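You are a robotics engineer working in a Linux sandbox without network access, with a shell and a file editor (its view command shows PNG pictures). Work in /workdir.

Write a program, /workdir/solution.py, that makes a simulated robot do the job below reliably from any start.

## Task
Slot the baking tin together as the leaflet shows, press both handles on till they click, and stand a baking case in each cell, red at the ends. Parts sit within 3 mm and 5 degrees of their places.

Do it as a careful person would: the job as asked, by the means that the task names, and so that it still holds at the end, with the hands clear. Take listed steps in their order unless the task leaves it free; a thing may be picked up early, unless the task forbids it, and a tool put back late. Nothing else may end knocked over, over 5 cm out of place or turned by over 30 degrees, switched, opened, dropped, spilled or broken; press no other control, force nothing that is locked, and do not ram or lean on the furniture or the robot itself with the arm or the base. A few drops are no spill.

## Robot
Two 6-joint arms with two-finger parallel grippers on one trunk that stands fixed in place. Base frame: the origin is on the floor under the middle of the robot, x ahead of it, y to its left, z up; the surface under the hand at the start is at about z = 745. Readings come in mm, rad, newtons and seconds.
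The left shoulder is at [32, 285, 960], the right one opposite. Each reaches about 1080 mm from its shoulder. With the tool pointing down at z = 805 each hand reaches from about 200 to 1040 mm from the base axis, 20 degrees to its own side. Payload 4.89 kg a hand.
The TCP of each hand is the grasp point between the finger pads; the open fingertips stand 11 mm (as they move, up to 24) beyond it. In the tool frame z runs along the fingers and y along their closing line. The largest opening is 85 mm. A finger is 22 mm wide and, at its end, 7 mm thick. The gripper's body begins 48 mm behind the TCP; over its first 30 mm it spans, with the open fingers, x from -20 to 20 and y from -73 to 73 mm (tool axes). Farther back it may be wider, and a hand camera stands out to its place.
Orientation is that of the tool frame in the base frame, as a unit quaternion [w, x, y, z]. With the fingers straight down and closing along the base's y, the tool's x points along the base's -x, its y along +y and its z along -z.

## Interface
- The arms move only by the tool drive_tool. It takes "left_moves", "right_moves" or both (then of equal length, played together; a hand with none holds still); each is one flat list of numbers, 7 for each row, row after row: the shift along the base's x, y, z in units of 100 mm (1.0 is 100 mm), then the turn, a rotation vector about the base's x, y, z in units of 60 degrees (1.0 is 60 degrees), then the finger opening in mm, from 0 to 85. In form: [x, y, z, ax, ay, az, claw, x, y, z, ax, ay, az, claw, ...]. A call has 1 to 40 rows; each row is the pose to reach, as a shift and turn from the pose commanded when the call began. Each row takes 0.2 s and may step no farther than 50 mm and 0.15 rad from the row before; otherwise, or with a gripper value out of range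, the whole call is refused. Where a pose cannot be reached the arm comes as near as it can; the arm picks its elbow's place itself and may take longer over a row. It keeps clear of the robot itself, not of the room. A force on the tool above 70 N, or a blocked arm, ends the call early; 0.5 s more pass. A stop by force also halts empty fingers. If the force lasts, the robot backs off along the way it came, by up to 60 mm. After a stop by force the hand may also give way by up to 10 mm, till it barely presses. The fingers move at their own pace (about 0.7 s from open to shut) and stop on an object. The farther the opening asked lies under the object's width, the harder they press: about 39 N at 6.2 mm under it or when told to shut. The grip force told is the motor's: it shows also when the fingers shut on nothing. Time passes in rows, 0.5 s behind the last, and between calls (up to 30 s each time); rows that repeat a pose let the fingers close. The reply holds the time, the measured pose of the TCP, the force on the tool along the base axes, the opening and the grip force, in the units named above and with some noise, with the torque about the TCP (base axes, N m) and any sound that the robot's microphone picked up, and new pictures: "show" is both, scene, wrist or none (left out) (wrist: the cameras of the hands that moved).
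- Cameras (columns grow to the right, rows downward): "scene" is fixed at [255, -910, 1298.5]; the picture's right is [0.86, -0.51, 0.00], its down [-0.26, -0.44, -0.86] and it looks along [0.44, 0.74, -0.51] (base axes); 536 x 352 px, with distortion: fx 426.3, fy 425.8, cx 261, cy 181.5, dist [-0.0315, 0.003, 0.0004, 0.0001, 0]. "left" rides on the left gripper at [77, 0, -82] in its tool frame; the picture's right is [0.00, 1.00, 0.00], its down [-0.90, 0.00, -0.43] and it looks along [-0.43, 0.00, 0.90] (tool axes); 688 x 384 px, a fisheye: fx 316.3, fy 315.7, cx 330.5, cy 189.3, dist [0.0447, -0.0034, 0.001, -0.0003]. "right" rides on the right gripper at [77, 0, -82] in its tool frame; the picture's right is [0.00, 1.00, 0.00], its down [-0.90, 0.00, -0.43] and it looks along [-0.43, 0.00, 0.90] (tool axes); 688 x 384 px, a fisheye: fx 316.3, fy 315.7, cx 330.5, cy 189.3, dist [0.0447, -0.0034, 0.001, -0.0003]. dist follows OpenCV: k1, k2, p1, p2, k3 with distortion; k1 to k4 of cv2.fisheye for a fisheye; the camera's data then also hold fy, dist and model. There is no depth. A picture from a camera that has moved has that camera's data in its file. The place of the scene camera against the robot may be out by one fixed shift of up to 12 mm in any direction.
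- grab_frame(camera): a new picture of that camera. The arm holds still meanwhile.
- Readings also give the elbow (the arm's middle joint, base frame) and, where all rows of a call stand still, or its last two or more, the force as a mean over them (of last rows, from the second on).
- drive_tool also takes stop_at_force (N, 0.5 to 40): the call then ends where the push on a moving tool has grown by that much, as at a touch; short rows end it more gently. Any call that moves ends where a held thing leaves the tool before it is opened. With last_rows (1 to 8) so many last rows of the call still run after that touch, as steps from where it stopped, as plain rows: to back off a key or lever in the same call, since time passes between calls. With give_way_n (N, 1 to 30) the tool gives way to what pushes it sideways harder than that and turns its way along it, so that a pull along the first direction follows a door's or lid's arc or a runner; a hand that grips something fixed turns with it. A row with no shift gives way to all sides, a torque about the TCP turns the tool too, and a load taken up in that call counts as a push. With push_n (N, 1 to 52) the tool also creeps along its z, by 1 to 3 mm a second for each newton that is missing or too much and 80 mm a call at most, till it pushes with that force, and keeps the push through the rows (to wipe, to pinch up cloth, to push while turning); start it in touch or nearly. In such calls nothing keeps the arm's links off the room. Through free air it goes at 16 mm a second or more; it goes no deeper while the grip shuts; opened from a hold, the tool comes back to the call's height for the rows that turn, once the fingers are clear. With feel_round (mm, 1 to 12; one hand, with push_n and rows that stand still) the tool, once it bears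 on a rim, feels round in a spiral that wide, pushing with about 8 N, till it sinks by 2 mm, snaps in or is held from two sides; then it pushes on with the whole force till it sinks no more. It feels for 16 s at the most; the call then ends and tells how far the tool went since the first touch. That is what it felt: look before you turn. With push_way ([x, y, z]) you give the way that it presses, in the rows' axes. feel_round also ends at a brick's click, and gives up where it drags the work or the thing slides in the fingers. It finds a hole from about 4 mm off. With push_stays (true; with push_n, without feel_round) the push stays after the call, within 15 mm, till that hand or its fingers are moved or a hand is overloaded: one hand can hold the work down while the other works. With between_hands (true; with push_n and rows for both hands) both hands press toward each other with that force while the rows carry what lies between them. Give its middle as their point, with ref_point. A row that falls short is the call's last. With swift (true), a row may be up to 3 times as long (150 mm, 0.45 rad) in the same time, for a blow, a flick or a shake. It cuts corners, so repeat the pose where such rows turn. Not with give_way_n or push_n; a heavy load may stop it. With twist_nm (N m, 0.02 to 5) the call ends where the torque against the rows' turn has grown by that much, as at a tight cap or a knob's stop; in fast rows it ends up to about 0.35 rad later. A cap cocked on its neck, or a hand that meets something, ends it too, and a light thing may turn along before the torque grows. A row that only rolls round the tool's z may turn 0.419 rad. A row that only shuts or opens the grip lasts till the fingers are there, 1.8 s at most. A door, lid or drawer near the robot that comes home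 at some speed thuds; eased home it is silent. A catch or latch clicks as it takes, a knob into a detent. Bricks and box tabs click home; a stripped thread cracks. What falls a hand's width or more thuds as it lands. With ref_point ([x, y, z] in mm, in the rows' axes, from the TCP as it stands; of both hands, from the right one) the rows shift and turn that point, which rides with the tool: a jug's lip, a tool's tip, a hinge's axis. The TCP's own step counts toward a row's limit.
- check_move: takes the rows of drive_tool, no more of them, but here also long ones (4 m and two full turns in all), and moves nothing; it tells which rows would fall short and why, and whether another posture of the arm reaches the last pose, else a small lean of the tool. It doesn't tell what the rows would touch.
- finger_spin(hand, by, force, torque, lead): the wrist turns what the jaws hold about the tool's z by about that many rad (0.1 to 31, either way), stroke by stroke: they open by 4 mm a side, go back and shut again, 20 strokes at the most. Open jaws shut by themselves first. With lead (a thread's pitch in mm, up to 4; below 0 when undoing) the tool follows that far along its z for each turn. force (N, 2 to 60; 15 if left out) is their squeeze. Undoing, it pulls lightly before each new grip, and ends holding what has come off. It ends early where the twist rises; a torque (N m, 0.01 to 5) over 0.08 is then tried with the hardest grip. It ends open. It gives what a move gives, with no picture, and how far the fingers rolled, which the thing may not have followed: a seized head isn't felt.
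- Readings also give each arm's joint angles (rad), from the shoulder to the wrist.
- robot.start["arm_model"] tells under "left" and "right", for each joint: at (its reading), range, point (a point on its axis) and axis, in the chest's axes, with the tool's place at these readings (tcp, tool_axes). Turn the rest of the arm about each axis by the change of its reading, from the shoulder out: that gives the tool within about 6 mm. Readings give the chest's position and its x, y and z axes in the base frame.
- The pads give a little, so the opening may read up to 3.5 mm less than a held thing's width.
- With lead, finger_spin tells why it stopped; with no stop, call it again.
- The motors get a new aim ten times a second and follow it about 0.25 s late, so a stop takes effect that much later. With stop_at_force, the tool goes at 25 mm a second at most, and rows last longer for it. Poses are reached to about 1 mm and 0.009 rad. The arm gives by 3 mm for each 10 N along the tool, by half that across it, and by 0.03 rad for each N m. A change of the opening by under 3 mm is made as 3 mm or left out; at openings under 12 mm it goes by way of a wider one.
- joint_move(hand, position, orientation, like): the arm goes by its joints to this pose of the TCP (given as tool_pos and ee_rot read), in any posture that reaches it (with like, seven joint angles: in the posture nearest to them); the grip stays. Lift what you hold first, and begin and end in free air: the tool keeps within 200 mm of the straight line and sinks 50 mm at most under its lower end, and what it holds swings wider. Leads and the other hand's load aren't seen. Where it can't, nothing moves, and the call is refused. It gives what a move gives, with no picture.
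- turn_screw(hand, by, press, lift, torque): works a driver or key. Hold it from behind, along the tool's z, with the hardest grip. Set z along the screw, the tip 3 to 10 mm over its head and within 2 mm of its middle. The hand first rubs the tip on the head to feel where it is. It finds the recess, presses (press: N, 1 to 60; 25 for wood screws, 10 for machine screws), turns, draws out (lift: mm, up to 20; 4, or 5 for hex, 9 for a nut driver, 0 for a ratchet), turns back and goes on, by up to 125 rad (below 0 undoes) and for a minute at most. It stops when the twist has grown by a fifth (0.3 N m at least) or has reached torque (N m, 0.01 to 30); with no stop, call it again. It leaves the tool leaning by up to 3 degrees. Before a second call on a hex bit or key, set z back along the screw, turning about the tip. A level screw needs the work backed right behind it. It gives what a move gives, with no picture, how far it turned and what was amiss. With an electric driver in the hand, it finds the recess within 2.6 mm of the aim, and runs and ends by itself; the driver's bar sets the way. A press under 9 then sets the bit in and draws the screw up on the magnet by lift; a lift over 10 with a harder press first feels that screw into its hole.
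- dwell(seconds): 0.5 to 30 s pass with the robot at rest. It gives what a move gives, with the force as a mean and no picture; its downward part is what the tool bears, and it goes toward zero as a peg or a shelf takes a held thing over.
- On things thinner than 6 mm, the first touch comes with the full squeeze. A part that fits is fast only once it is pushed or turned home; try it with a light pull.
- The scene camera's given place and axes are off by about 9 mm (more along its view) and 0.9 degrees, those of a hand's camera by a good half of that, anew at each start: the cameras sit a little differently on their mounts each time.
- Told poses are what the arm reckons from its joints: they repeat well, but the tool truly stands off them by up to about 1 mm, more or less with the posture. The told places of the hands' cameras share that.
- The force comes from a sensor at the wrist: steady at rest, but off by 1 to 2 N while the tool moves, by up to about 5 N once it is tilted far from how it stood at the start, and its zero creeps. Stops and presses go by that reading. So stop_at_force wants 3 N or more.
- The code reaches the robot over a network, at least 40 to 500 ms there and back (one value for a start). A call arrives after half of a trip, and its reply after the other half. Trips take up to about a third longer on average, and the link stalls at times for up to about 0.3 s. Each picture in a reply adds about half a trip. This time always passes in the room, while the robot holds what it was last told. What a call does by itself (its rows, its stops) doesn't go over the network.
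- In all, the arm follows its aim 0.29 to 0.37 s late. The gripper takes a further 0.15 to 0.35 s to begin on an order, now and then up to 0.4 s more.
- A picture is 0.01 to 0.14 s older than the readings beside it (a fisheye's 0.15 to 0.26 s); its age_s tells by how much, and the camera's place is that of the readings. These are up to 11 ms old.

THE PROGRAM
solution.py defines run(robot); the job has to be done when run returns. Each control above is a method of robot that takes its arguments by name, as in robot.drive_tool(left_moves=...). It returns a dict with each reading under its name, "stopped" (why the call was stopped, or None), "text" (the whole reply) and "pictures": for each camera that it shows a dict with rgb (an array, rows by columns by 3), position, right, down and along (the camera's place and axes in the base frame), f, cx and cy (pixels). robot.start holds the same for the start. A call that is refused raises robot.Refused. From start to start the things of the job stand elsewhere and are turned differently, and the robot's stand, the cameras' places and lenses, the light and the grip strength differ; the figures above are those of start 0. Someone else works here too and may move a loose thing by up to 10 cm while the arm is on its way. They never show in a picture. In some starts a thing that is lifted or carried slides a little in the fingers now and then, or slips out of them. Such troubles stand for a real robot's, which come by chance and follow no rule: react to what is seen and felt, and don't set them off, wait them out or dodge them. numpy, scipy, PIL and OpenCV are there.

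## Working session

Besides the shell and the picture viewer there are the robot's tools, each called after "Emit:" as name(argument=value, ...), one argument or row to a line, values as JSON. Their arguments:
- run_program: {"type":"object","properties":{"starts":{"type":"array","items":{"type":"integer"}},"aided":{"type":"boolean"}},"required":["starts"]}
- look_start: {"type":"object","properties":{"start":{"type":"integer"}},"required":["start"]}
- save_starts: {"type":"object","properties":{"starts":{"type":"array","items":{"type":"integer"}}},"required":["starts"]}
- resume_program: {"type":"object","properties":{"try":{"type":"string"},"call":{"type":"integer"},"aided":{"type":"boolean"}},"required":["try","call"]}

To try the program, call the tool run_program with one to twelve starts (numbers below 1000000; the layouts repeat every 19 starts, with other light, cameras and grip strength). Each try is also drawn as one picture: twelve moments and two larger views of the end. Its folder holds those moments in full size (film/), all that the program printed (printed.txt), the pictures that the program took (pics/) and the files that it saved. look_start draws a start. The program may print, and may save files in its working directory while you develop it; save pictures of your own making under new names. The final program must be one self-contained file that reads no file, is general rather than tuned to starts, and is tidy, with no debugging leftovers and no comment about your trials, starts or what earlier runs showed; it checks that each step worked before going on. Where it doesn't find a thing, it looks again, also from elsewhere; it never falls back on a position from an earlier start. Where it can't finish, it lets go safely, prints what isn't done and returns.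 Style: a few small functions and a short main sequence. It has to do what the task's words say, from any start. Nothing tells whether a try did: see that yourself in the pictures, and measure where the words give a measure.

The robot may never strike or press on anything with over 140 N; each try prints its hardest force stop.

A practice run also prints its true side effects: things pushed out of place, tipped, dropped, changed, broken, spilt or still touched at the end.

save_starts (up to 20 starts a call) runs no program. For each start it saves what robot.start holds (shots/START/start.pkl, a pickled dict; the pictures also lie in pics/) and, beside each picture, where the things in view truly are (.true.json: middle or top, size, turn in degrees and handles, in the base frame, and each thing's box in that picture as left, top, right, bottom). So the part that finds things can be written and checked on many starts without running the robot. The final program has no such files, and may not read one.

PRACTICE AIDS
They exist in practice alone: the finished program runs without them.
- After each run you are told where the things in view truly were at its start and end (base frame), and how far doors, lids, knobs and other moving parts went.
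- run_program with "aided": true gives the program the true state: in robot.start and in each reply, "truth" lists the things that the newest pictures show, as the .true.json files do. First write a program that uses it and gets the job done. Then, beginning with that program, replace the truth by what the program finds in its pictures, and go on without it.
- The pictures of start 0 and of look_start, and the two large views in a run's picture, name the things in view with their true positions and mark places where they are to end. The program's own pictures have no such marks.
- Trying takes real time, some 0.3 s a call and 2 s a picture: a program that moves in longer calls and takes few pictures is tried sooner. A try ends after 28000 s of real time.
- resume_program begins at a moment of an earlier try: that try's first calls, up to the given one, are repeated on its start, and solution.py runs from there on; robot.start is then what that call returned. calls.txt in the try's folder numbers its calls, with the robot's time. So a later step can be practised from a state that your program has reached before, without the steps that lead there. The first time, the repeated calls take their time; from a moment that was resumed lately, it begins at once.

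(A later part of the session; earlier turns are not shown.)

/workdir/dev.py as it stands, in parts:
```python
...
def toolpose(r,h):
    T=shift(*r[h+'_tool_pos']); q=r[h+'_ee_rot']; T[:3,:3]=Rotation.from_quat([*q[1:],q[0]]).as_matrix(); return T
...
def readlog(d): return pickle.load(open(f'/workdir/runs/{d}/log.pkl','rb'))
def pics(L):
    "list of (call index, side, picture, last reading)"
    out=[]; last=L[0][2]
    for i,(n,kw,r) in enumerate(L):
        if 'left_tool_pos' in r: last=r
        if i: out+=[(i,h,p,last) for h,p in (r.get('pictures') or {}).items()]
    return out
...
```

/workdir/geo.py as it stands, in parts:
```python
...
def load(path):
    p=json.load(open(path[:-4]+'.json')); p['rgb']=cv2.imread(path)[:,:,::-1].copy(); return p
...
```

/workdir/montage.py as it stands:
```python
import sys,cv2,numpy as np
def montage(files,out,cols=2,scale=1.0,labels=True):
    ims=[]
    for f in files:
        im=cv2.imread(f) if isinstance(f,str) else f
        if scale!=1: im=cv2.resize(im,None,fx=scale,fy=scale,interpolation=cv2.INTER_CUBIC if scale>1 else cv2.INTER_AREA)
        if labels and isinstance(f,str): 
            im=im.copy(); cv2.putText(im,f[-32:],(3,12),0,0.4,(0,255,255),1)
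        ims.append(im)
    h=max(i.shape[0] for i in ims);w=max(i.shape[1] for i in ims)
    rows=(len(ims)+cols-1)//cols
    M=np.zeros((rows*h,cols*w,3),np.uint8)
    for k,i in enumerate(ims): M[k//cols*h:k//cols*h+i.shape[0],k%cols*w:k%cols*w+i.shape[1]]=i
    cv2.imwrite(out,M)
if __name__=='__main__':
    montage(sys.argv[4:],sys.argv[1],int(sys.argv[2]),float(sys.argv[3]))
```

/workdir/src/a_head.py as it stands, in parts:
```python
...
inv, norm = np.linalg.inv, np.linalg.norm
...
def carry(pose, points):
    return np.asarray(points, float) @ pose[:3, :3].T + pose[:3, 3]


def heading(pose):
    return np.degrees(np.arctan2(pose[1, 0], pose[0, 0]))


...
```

```bash
cd /workdir; cat runs/008_start8/printed.txt | head -170
```

```text
 19 calibrated left (616.1 1.3 744.9 y89.0 l0.0) 0.18 [0.73 0.7  0.66 0.73]
 38 calibrated right (615.6 1.0 745.0 y-90.9 l0.0) 0.1 [0.79 0.73 0.72 0.75]
 38 long wall [  0. -62.   4.] 90.9
 60   seen long wall (721.0 302.7 754.4 y-88.6 l0.0) 0.72
 60   seen long wall (642.7 300.3 756.0 y91.4 l0.0) 0.7
 60   seen long wall (685.8 164.0 753.8 y-88.2 l0.0) 0.43
 60   seen short wall (644.2 242.3 754.1 y-88.5 l0.0) 0.76
 60   seen short wall (722.6 245.0 753.6 y91.5 l0.0) 0.75
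 60   seen short wall (641.2 358.4 758.9 y91.5 l0.0) 0.73
 60   seen short wall (603.8 314.5 759.3 y91.6 l0.0) 0.7
 60   seen short wall (526.0 297.0 756.2 y91.3 l0.0) 0.68
 60   seen short wall (448.5 294.8 756.4 y91.3 l0.0) 0.68
 60   seen short wall (719.0 360.3 758.0 y-88.5 l0.0) 0.67
 60   seen long divider (681.7 301.5 755.4 y91.3 l0.0) 0.74
 60   seen short divider (487.4 296.5 756.1 y91.1 l0.0) 0.75
 60   seen short divider (682.7 262.9 754.7 y91.5 l0.0) 0.71
 60   seen short divider (680.0 358.6 758.9 y-88.6 l0.0) 0.65
 60   seen short divider (603.8 299.0 756.5 y91.3 l0.0) 0.64
 60   seen short divider (564.9 298.8 756.3 y91.4 l0.0) 0.64
 65   close long wall (721.4 301.8 754.9 y-88.6 l0.0) 0.78
 65   cost -31.57
 67   pick (721.4 301.8 754.9 y-88.6 l0.0) again (721.8 302.0 754.9 y-88.6 l0.0) 0.79 top -89
 71   grip 2.9 32.2 [-0.1, 0.1, 0.8]
 74   tin (616.0 1.7 744.7 y-90.9 l0.0) 0.82
 74   held [ 4.19  0.    6.74  0.01 -1.64 -0.16] 0.69
 77   lowered 0.4 [0.46 0.27 0.35] [-0.5, -0.1, 2.3] []
 82   tin (616.0 1.6 744.7 y-91.2 l0.0) 0.74
 82   seated [0.64 0.05 2.82 0.   0.   0.1 ] 0.77
 82 long wall [ 0. 62.  4.] 207.4
 86   close long wall (643.4 300.5 754.1 y91.4 l0.0) 0.77
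 86   cost -31.57
 88   pick (643.4 300.5 754.1 y91.4 l0.0) again (643.4 299.9 754.1 y91.4 l0.0) 0.83 top -89
 92   grip 2.9 32.3 [-0.1, -0.3, 1.0]
 95   tin (616.1 1.6 744.6 y-90.9 l0.0) 0.82
 95   held [11.73 -0.    0.13 -0.11 -0.56  0.03] 0.69
 98   lowered -0.37 [ 0.02  0.2  -0.38] [-0.9, -0.2, 5.8] []
103   tin (616.4 1.8 744.6 y-90.9 l0.0) 0.69
103   seated [ 0.14 -0.14  0.14  0.    0.   -0.12] 0.76
103 short wall [-120.    0.    4.] 257.3
107   close short wall (603.9 315.1 754.0 y91.4 l0.0) 0.33
111   close short wall (526.5 296.8 755.4 y91.5 l0.0) 0.67
111   cost -31.58
113   pick (526.5 296.8 755.4 y91.5 l0.0) again (526.6 297.7 755.4 y91.5 l0.0) 0.8 top -88
117   grip 2.9 31.9 [-0.1, -0.5, 0.3]
120   tin (616.8 1.0 744.5 y-91.0 l0.0) 0.8
120   held [-0.76 -0.    0.63  0.18  0.9  -0.19] 0.62
123   lowered 0.68 [-0.12  0.01  0.68] [-0.3, -0.1, 1.3] []
128   tin (616.6 1.0 744.7 y-90.9 l0.0) 0.76
128   seated [-3.56  4.37 -6.52  0.    0.   -7.08] 0.33
128 short wall [120.   0.   4.] 309.8
132   close short wall (448.7 295.3 755.1 y91.5 l0.0) 0.7
132   cost -31.57
134   pick (448.7 295.3 755.1 y91.5 l0.0) again (448.5 295.8 755.1 y91.6 l0.0) 0.8 top -89
138   grip 2.9 32.3 [0.0, -0.4, 0.5]
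141   tin (616.3 1.5 745.2 y-91.0 l0.0) 0.82
141   held [-1.7  -0.   -0.39  0.13 -4.64 -0.17] 0.7
144   lowered -0.03 [ 0.22 -0.4  -0.07] [-0.1, -0.2, 5.4] []
149   tin (616.3 1.2 745.0 y-90.8 l0.0) 0.75
149   seated [ 0.15 -1.94  1.51  0.    0.   -0.34] 0.63
149 long divider [0. 0. 4.] 355.0
153   close long divider (682.6 300.8 754.9 y91.3 l0.0) 0.79
153   cost -31.57
155   pick (682.6 300.8 754.9 y91.3 l0.0) again (682.5 301.2 754.9 y91.4 l0.0) 0.86 top -89
159   grip 2.9 32.5 [0.2, -0.8, 0.6]
162   tin (616.4 1.4 744.2 y-90.9 l0.0) 0.79
162   held [-3.52 -0.    4.18  0.   -1.83 -0.15] 0.79
165   lowered 0.49 [ 0.53 -0.17  0.45] [-1.6, -0.1, 6.3] []
170   tin (616.1 1.6 744.3 y-90.9 l0.0) 0.7
170   seated [-0.38  0.79  0.22  0.    0.   -0.07] 0.81
170 short divider [-58.   0.   4.] 402.4
174   close short divider (487.4 296.0 755.1 y91.5 l0.0) 0.69
174   cost -31.57
176   pick (487.4 296.0 755.1 y91.5 l0.0) again (487.6 296.5 755.1 y91.5 l0.0) 0.85 top -89
180   grip 2.9 31.9 [-0.6, -0.7, 0.5]
183   tin (617.1 1.2 744.2 y-91.1 l0.0) 0.7
183   held [-0.92  0.    0.97  0.01 -0.23 -0.01] 0.77
186   lowered 0.79 [-0.4   0.11  0.76] [-0.3, -1.0, 0.3] []
191   tin (616.8 1.1 744.9 y-91.0 l0.0) 0.7
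191   seated [-0.71  0.42  2.95  0.    0.    0.05] 0.78
191 short divider [0. 0. 4.] 449.0
195   close short divider (604.5 299.0 755.0 y91.5 l0.0) 0.65
195   cost -31.58
197   pick (604.5 299.0 755.0 y91.5 l0.0) again (604.4 299.2 755.0 y91.5 l0.0) 0.84 top -88
201   grip 2.9 32.2 [-0.4, -1.0, 0.4]
204   tin (616.7 1.3 745.0 y-90.9 l0.0) 0.79
204   held [-4.08  0.    4.83  0.03 -1.49 -0.11] 0.75
207   lowered 0.63 [ 0.04 -0.36  0.62] [0.0, -0.4, 2.1] []
212   tin (616.5 1.2 745.0 y-91.1 l0.0) 0.76
212   seated [ 0.03 -0.64  2.61  0.    0.   -0.16] 0.76
212 short divider [58.  0.  4.] 493.9
216   close short divider (565.7 297.7 754.7 y91.4 l0.0) 0.71
216   cost -31.57
218   pick (565.7 297.7 754.7 y91.4 l0.0) again (565.8 298.1 754.7 y91.5 l0.0) 0.83 top -89
222   grip 2.9 32.0 [-0.5, -0.5, 0.9]
225   tin (616.8 0.9 745.0 y-90.9 l0.0) 0.79
225   held [-2.5   0.    4.59  0.02 -1.76 -0.03] 0.75
228   lowered -0.39 [ 0.23 -0.13 -0.4 ] [-0.4, -0.9, 1.1] []
233   tin (616.3 0.9 745.6 y-90.8 l0.0) 0.75
233   seated [-0.37  0.56  3.79  0.    0.   -0.18] 0.76
233 handle [-120.    0.   48.] 538.9
254   seen handle (670.7 -400.1 755.6 y-179.8 l0.0) 0.78
254   seen handle (670.6 -345.3 755.9 y0.2 l0.0) 0.77
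254   seen handle (543.4 -52.7 731.5 y-90.8 l5.6) 0.49
254   seen cream baking case (428.1 -305.7 754.9 y-62.6 l1.5) 0.74
254   seen cream baking case (544.0 -385.6 754.5 y-89.7 l2.1) 0.72
254   seen cream baking case (639.0 -202.2 755.7 y-135.5 l1.6) 0.71
254   seen cream baking case (543.9 -215.3 756.0 y178.1 l1.3) 0.71
254   seen cream baking case (829.4 -64.5 772.3 y-1.0 l86.0) 0.55
254   seen cream baking case (822.3 -59.2 774.1 y178.9 l93.2) 0.52
254   seen red baking case (475.7 -156.1 765.3 y165.7 l88.1) 0.82
254   seen red baking case (545.3 -287.2 754.5 y78.3 l0.0) 0.82
254   seen red baking case (466.2 -385.9 754.9 y-2.8 l0.0) 0.8
254   seen red baking case (738.8 -251.9 754.6 y-165.9 l1.5) 0.78
258   close handle (670.9 -400.0 754.8 y0.1 l0.0) 0.75
258   close handle (671.0 -345.1 754.7 y0.2 l0.0) 0.79
258   cost -36.0
260   pick (670.9 -400.0 754.8 y0.1 l0.0) again (670.6 -400.0 754.8 y-0.1 l0.0) 0.7 top 0
264   grip 11.9 36.1 [-0.3, 0.1, 0.3]
267   tin (616.3 1.0 745.1 y-91.0 l0.0) 0.86
267   held [-0.43  0.    0.39 -0.   -3.62 -0.12] 0.62
270   lowered 5.12 [-0.2   0.19  5.11] [-0.6, 0.4, 1.0] []
271   pushed 1.45 [-0.9   0.29  1.41] [-10.5, -4.4, 26.0] ['heard: snap']
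276   tin (616.2 1.3 744.8 y-90.9 l0.0) 0.78
276   seated [ 0.91 -0.52 -0.86  0.27 -5.56 -0.12] 0.66
276 handle [120.   0.  48.] 654.0
280   close handle (670.6 -345.1 755.3 y0.1 l0.8) 0.73
280   cost -35.16
282   pick (670.6 -345.1 755.3 y0.1 l0.8) again (670.2 -345.1 755.3 y0.2 l0.8) 0.68 top 0
286   grip 11.9 36.8 [0.0, 0.7, 0.3]
289   tin (615.5 0.8 745.3 y-90.8 l0.0) 0.84
289   held [-0.56  0.   -0.15  0.   -3.43  0.  ] 0.6
292   lowered 2.87 [-0.03  0.4   2.86] [-1.1, 0.4, 1.0] []
293   pushed 0.08 [-0.43  0.6   0.06] [-9.7, -0.1, 28.3] ['heard: snap']
298   tin (615.9 0.9 745.2 y-90.8 l0.0) 0.77
298   seated [ 0.72  1.34 -3.99  0.69 -5.52  0.16] 0.74
298 cream baking case [-29. -31.   4.] 698.9
302   close cream baking case (428.0 -304.3 756.0 y26.5 l0.0) 0.71
302   close red baking case (466.3 -385.9 752.8 y85.7 l0.0) 0.75
302   cost -34.67
304   pick (428.0 -304.3 756.0 y26.5 l0.0) again (428.0 -304.8 756.0 y26.7 l0.0) 0.6 top 27
308   grip 46.4 5.5 [-0.3, 0.6, -0.1]
311   tin (616.4 1.0 744.5 y-90.9 l0.0) 0.79
311   held [-0.98  0.    1.37  0.05  1.   -0.26] 0.7
314   lowered -0.36 [ 0.08  0.79 -0.48] [-0.7, 0.8, 0.0] []
319   tin (616.3 1.1 745.2 y-90.9 l0.0) 0.85
319   seated [-1.68 -1.47  0.22 -3.03  3.27  1.83] 0.64
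319 cream baking case [-29.  31.   4.] 744.5
323   close red baking case (466.6 -385.4 752.8 y-92.6 l1.4) 0.66
323   close cream baking case (543.8 -385.8 756.2 y-89.2 l1.4) 0.74
323   close red baking case (545.2 -286.9 753.6 y167.1 l0.0) 0.77
323   cost -34.52
325   pick (543.8 -385.8 756.2 y-89.2 l1.4) again (543.9 -386.1 756.2 y-86.6 l1.4) 0.05 top 1
the cream baking case is no longer there
325 cream baking case [-29.  31.   4.] 755.8
347   seen handle (685.2 -72.2 742.8 y89.1 l0.0) 0.48
347   seen handle (612.2 -135.0 759.3 y179.2 l96.2) 0.45
347   seen handle (538.7 61.0 749.2 y88.8 l90.0) 0.44
347   seen handle (616.7 135.5 756.9 y-1.4 l102.9) 0.43
347   seen cream baking case (610.6 -372.5 757.0 y91.4 l0.7) 0.76
347   seen cream baking case (638.9 -202.6 756.8 y-135.3 l1.4) 0.71
347   seen cream baking case (544.1 -215.4 756.5 y177.7 l1.6) 0.71
347   seen cream baking case (851.6 -88.8 789.6 y-66.4 l117.4) 0.58
347   seen cream baking case (819.9 -61.7 776.9 y175.1 l93.4) 0.54
347   seen red baking case (475.8 -156.1 766.0 y165.4 l88.1) 0.82
347   seen red baking case (465.5 -385.6 756.3 y88.0 l2.3) 0.8
347   seen red baking case (738.9 -252.3 754.8 y104.0 l1.8) 0.79
347   seen red baking case (545.3 -286.9 755.8 y-12.7 l0.0) 0.77
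351   close cream baking case (610.5 -372.8 756.0 y90.3 l0.7) 0.7
351   cost -35.26
353   pick (610.5 -372.8 756.0 y90.3 l0.7) again (610.3 -372.6 756.0 y90.6 l0.7) 0.65 top 0
```

View /workdir/runs/008_start8/film.png

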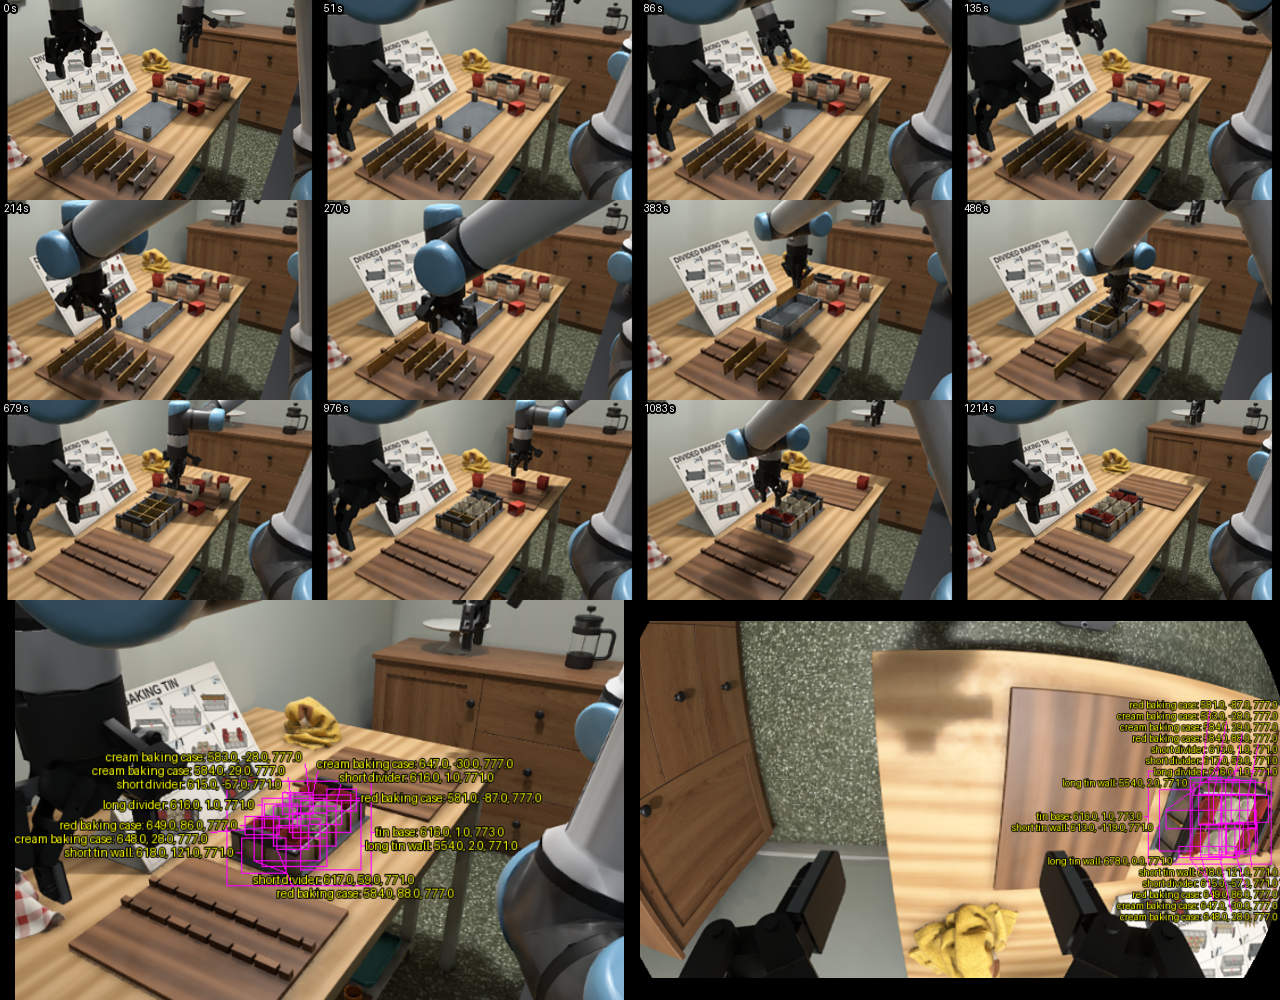

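View /workdir/runs/008_start1/film.png

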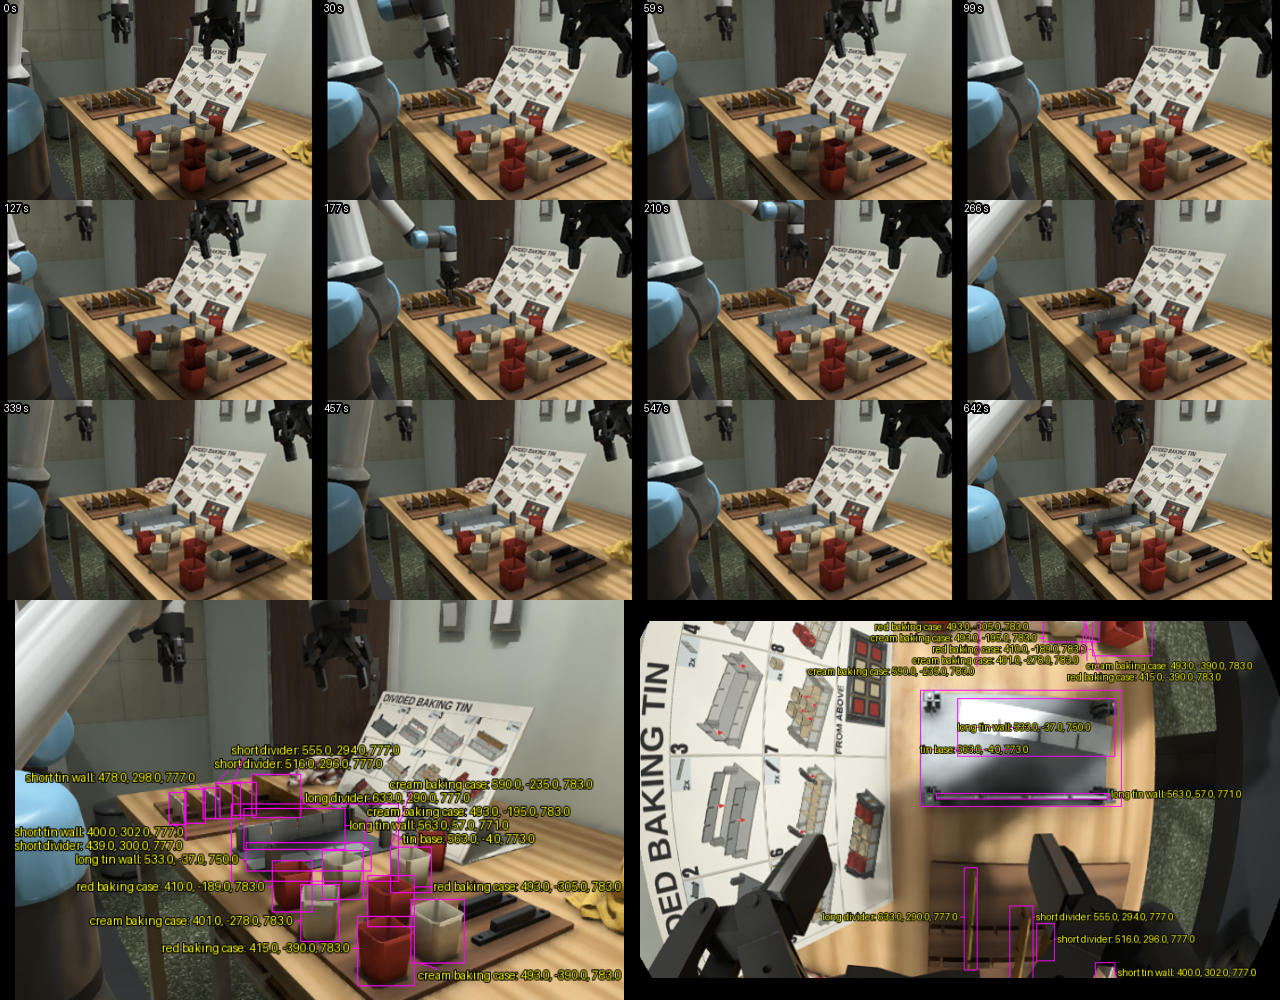

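```bash
cd /workdir; sed -n '89,96p;122,131p' runs/008_start1/calls.txt | cut -c1-260; cat > tmp/show.py <<'P'
exec(open('/workdir/dev.py').read())
L=readlog(sys.argv[1]); a,b=int(sys.argv[2]),int(sys.argv[3])
for i in range(a,min(b+1,len(L))):
    n,kw,r=L[i]
    h='left' if 'left_moves' in kw or kw.get('camera')=='left' else 'right'
    if n=='grab_frame': print(i,n,h); continue
    rows=len(kw.get(h+'_moves',[]))//7
    print(i,n,h,rows,{k:v for k,v in kw.items() if 'moves' not in k},'t%.1f'%r['time'],np.array(r[h+'_tool_pos']),'gap',r[h+'_finger_gap'],r[h+'_gripper_force'],'F',r[h+'_contact_force'],'T',r[h+'_wrist_torque'],r['stopped'] or '',[l for l in r['text'].splitlines() if 'heard' in l] or '')
P
python3 tmp/show.py 008_start1 90 95; python3 tmp/show.py 008_start1 124 130; python3 tmp/show.py 008_start5 297 304;  python3 - <<'P'
import pickle
L=pickle.load(open('/workdir/runs/008_start5/log.pkl','rb')); print(L[300][2]['text']); print([k for k in L[300][2]])
P
```

```text
89 216.1 s grab_frame
90 218.8 s drive_tool
91 220.2 s drive_tool
92 223.2 s drive_tool
93 225.1 s drive_tool
94 226.9 s drive_tool
95 234.1 s drive_tool
96 234.3 s grab_frame
122 298.3 s grab_frame
123 300.6 s drive_tool
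124 302.0 s drive_tool
125 305.1 s drive_tool
126 306.9 s drive_tool
127 309.7 s drive_tool
128 313.6 s drive_tool
129 318.6 s drive_tool
130 318.8 s grab_frame
131 321.3 s drive_tool
90 drive_tool left 3 {} t218.8 [672.6 287.5 846.1] gap 20.7 0.0 F [0.2, 0.5, 0.5] T [-0.06, 0.01, 0.04]  
91 drive_tool left 3 {} t220.2 [673.2 288.3 843.7] gap 20.7 0.0 F [0.0, 0.2, 0.6] T [-0.04, -0.01, 0.03]  
92 drive_tool left 11 {'stop_at_force': 5} t223.2 [672.9 288.3 803.5] gap 20.7 0.1 F [-0.1, 0.0, 1.3] T [-0.02, -0.01, 0.03]  
93 drive_tool left 3 {} t225.1 [672.9 288.3 803.4] gap 2.7 35.3 F [-0.5, -0.1, 1.0] T [0.04, -0.04, 0.03]  
94 drive_tool left 10 {} t226.9 [672.9 288.1 860.2] gap 0.0 32.5 F [0.1, 0.6, 0.4] T [-0.08, 0.0, 0.01] stopped in row 6 (left hand): the held thing left the tool; the commanded pose is now the measured one 
95 drive_tool left 32 {} t234.1 [ 649.   455.4 1060.7] gap 84.9 0.0 F [1.2, 0.3, -0.3] T [-0.04, 0.14, 0.07]  
124 drive_tool left 3 {} t302.0 [672.7 287.8 843.5] gap 21.3 0.1 F [-0.1, 0.8, 0.5] T [-0.13, -0.04, 0.02]  
125 drive_tool left 11 {'stop_at_force': 5} t305.1 [672.7 287.8 803.2] gap 21.3 0.1 F [-0.3, 1.0, 0.3] T [-0.15, -0.07, 0.02]  
126 drive_tool left 3 {} t306.9 [672.7 287.8 803.1] gap 2.7 34.7 F [0.7, 0.7, 0.1] T [-0.07, 0.09, 0.04]  
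127 drive_tool left 10 {} t309.7 [672.6 288.2 881.6] gap 2.7 35.5 F [0.4, -0.1, -0.7] T [0.01, 0.06, 0.01]  
128 drive_tool left 17 {} t313.6 [522.5 -66.5 881.9] gap 0.0 29.1 F [1.1, 0.8, 0.2] T [-0.12, 0.16, 0.04] stopped in row 17 (left hand): the held thing left the tool; the commanded pose is now the measured one 
129 drive_tool left 21 {} t318.6 [ 648.9  455.7 1060.5] gap 85.2 0.2 F [0.3, 0.2, 0.0] T [-0.06, 0.03, 0.04]  
130 grab_frame left
297 drive_tool right 6 {} t807.0 [622.  -49.4 839.9] gap 12.0 38.8 F [0.2, 0.1, -1.0] T [-0.01, 0.02, -0.01]  
298 drive_tool right 3 {} t808.8 [622.  -49.4 832.3] gap 12.0 39.1 F [-0.2, -0.3, -0.6] T [0.06, -0.01, -0.02]  
299 drive_tool right 15 {'stop_at_force': 8} t811.3 [622.1 -48.9 830.9] gap 12.0 38.6 F [0.1, 0.1, 0.6] T [-0.08, 0.03, -0.01] stopped in row 7 (right hand): the force on the tool changed by as much as was asked; the commanded pose now lies on the row's line, as far along as the tool got 
300 drive_tool right 22 {'stop_at_force': 38} t816.8 [621.2 -48.4 825.6] gap 12.0 39.1 F [-7.9, -1.1, 35.6] T [-0.23, 0.15, -0.03]  ['heard: snap']
301 drive_tool right 5 {} t819.0 [620.6 -49.6 826.4] gap 12.0 38.4 F [2.7, 1.3, -13.1] T [-0.18, -0.27, -0.25]  
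302 drive_tool right 3 {} t820.7 [620.5 -48.3 827.3] gap 12.0 38.9 F [-2.3, -1.0, -14.2] T [-0.22, -0.2, -0.12]  
303 drive_tool right 15 {'stop_at_force': 8} t824.2 [621.  -48.7 825.9] gap 12.0 38.4 F [-0.4, -0.2, -0.5] T [0.0, -0.01, -0.03] stopped in row 12 (right hand): the force on the tool changed by as much as was asked; the commanded pose now lies on the row's line, as far along as the tool got 
304 drive_tool right 17 {'stop_at_force': 38} t828.7 [620.9 -48.7 825.9] gap 12.0 39.2 F [-9.2, -6.6, 35.1] T [-0.27, 0.37, -0.04]  
time: 816.8
left_tool_pos: [479.1, 520.3, 1040.7]
left_ee_rot: [0.001, 0.0, 1.0, -0.002]
left_contact_force: [0.3, 0.0, 0.7]
left_wrist_torque: [0.01, 0.05, 0.02]
left_finger_gap: 85.2
left_gripper_force: 0.2
left_joint angles: [-0.552, -0.164, 0.0, 1.984, 1.819, 1.567, -0.552]
left_elbow: [5.2, 377.9, 1379.0]
right_tool_pos: [621.2, -48.4, 825.6]
right_ee_rot: [-0.03, 0.661, 0.749, 0.027]
right_contact_force: [-7.9, -1.1, 35.6]
right_wrist_torque: [-0.23, 0.15, -0.03]
right_finger_gap: 12.0
right_gripper_force: 39.1
right_joint angles: [0.356, 0.613, 0.0, 1.628, 2.258, 1.492, 1.801]
right_elbow: [285.8, -328.0, 1308.1]
right joints allow a turn about the tool's z of: [1.222, -4.712]
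chest position: [-0.9, -0.1, 960.1]
chest axes: [[1.0, 0.0, 0.0009], [0.0, 1.0, -0.0001], [-0.0009, 0.0001, 1.0]]
heard: snap
['stopped', 'text', 'time', 'left_tool_pos', 'left_ee_rot', 'left_contact_force', 'left_wrist_torque', 'left_finger_gap', 'left_gripper_force', 'left_joint angles', 'left_elbow', 'right_tool_pos', 'right_ee_rot', 'right_contact_force', 'right_wrist_torque', 'right_finger_gap', 'right_gripper_force', 'right_joint angles', 'right_elbow', "right joints allow a turn about the tool's z of", 'chest position', 'chest axes', 'heard', 'truth', 'pictures']
```

```bash
cd /workdir
cat > tmp/inhand.py <<'P'
exec(open('/workdir/dev.py').read())
for d in sys.argv[1:]:
    L=readlog(d); last=L[0][2]; prev={'left':85,'right':85}
    for i,(n,kw,r) in enumerate(L):
        if 'left_tool_pos' in r: last=r
        if n!='grab_frame': continue
        h=kw['camera']
        if last[h+'_gripper_force']>3 and r.get('truth'):
            T=toolpose(last,h); t=min(r['truth'],key=lambda t:norm(np.array(t['centre'])-T[:3,3]))
            c=carry(inv(T),t['centre'])
            if norm(c)<80: print(d,i,t['name'],c,'turn',t.get('turn_deg',t.get('turn')),'toolyaw %.1f'%heading(T),{k:v for k,v in t.items() if k not in('name','centre','box')})
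P
python3 tmp/inhand.py 008_start1 008_start5 008_start8 | cut -c1-200; python3 -c "
import pickle
L=pickle.load(open('/workdir/runs/008_start5/log.pkl','rb')); print(repr(L[300][2]['heard']), L[299][2].get('heard'))
L=pickle.load(open('/workdir/runs/008_start1/log.pkl','rb')); print(L[128][2].get('heard'), L[129][2].get('heard'))"
```

```text
008_start1 74 long tin wall [ 0.78  0.49 28.61] turn None toolyaw -179.8 {'size': [226.0, 3.0, 44.0], 'yaw': -180.0, 'tilt': 0, 'foot_top_z': [829.0, 874.0]}
008_start5 74 long tin wall [ 0.23 -0.57 27.2 ] turn None toolyaw -172.9 {'size': [226.0, 3.0, 44.0], 'yaw': 7.0, 'tilt': 0, 'foot_top_z': [832.0, 877.0]}
008_start5 95 long tin wall [ 0.54  0.02 26.5 ] turn None toolyaw -173.2 {'size': [226.0, 3.0, 44.0], 'yaw': 7.0, 'tilt': 0, 'foot_top_z': [831.0, 877.0]}
008_start5 149 short tin wall [ 0.57  0.23 25.4 ] turn None toolyaw 96.9 {'size': [110.0, 3.0, 44.0], 'yaw': -83.0, 'tilt': 0, 'foot_top_z': [833.0, 877.0]}
008_start5 170 short tin wall [-0.32 -0.16 25.  ] turn None toolyaw 97.0 {'size': [110.0, 3.0, 44.0], 'yaw': -83.0, 'tilt': 0, 'foot_top_z': [832.0, 877.0]}
008_start5 191 long divider [ 0.09  0.16 26.1 ] turn None toolyaw -172.9 {'size': [260.0, 3.0, 44.0], 'yaw': -173.0, 'tilt': 0, 'foot_top_z': [833.0, 878.0]}
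008_start5 212 short divider [-31.28  -0.4   26.13] turn None toolyaw 97.2 {'size': [144.0, 3.0, 44.0], 'yaw': -83.0, 'tilt': 0, 'foot_top_z': [833.0, 877.0]}
008_start5 233 short divider [-31.83   0.4   26.39] turn None toolyaw 97.2 {'size': [144.0, 3.0, 44.0], 'yaw': -83.0, 'tilt': 0, 'foot_top_z': [833.0, 877.0]}
008_start5 254 short divider [-30.77   0.44  25.41] turn None toolyaw 97.2 {'size': [144.0, 3.0, 44.0], 'yaw': -83.0, 'tilt': 0, 'foot_top_z': [834.0, 878.0]}
008_start8 74 long tin wall [ 0.26 -0.22 26.4 ] turn None toolyaw -90.8 {'size': [226.0, 3.0, 44.0], 'yaw': 89.0, 'tilt': 0, 'foot_top_z': [833.0, 878.0]}
008_start8 95 long tin wall [ 0.57  0.09 25.5 ] turn None toolyaw -91.5 {'size': [226.0, 3.0, 44.0], 'yaw': 89.0, 'tilt': 0, 'foot_top_z': [833.0, 878.0]}
008_start8 120 short tin wall [-0.15 -0.2  26.7 ] turn None toolyaw 179.1 {'size': [110.0, 3.0, 44.0], 'yaw': -1.0, 'tilt': 0, 'foot_top_z': [832.0, 877.0]}
008_start8 141 short tin wall [-0.3  -0.15 26.5 ] turn None toolyaw 178.9 {'size': [110.0, 3.0, 44.0], 'yaw': -1.0, 'tilt': 0, 'foot_top_z': [832.0, 877.0]}
008_start8 162 long divider [ 0.5   0.17 25.9 ] turn None toolyaw -90.9 {'size': [260.0, 3.0, 44.0], 'yaw': 89.0, 'tilt': 0, 'foot_top_z': [833.0, 878.0]}
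008_start8 183 short divider [-31.07  -0.6   26.33] turn None toolyaw 179.0 {'size': [144.0, 3.0, 44.0], 'yaw': -1.0, 'tilt': 0, 'foot_top_z': [832.0, 877.0]}
008_start8 204 short divider [-30.43   0.01  28.88] turn None toolyaw 179.0 {'size': [144.0, 3.0, 44.0], 'yaw': -1.0, 'tilt': 3, 'foot_top_z': [826.0, 879.0]}
008_start8 225 short divider [-30.65   0.46  25.56] turn None toolyaw 178.9 {'size': [144.0, 3.0, 44.0], 'yaw': -1.0, 'tilt': 0, 'foot_top_z': [833.0, 877.0]}
008_start8 311 cream baking case [-0.73 -0.79 38.8 ] turn None toolyaw -90.9 {'size': [47.0, 47.0, 56.0], 'yaw': -1.0, 'tilt': 0, 'foot_top_z': [832.0, 889.0]}
008_start8 360 cream baking case [-0.87  0.26 40.  ] turn None toolyaw -90.9 {'size': [47.0, 47.0, 56.0], 'yaw': -1.0, 'tilt': 1, 'foot_top_z': [832.0, 889.0]}
008_start8 381 cream baking case [ 1.26 -0.35 46.5 ] turn None toolyaw -90.9 {'size': [47.0, 47.0, 56.0], 'yaw': -1.0, 'tilt': 0, 'foot_top_z': [825.0, 881.0]}
008_start8 402 cream baking case [-0.31 -0.28 39.9 ] turn None toolyaw -90.9 {'size': [47.0, 47.0, 56.0], 'yaw': -1.0, 'tilt': 0, 'foot_top_z': [832.0, 889.0]}
008_start8 423 red baking case [ 0.95  0.03 36.5 ] turn None toolyaw -91.0 {'size': [47.0, 47.0, 56.0], 'yaw': 179.0, 'tilt': 0, 'foot_top_z': [835.0, 891.0]}
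008_start8 453 red baking case [-0.39 -0.08 39.7 ] turn None toolyaw -90.8 {'size': [47.0, 47.0, 56.0], 'yaw': -91.0, 'tilt': 1, 'foot_top_z': [833.0, 891.0]}
008_start8 481 red baking case [ 1.05 -0.07 36.1 ] turn None toolyaw -91.0 {'size': [47.0, 47.0, 56.0], 'yaw': -1.0, 'tilt': 0, 'foot_top_z': [834.0, 891.0]}
'snap' None
None None
```

```bash
cd /workdir; cat > tmp/h1.py <<'P'
exec(open('/workdir/dev.py').read())
L=readlog('008_start8'); P={i:(h,p,r) for i,h,p,r in pics(L)}
ims=[]
for i in (267,276,289,298,260,258):
    h,p,r=P[i]
    im=(255*(p['rgb'][:,:,::-1]/255.)**.55).astype(np.uint8)
    ims.append(im)
cv2.imwrite('tmp/o.png',np.vstack([np.hstack(ims[k:k+2]) for k in (0,2,4)]))
P
python3 tmp/h1.py
```

```text
(no output)
```

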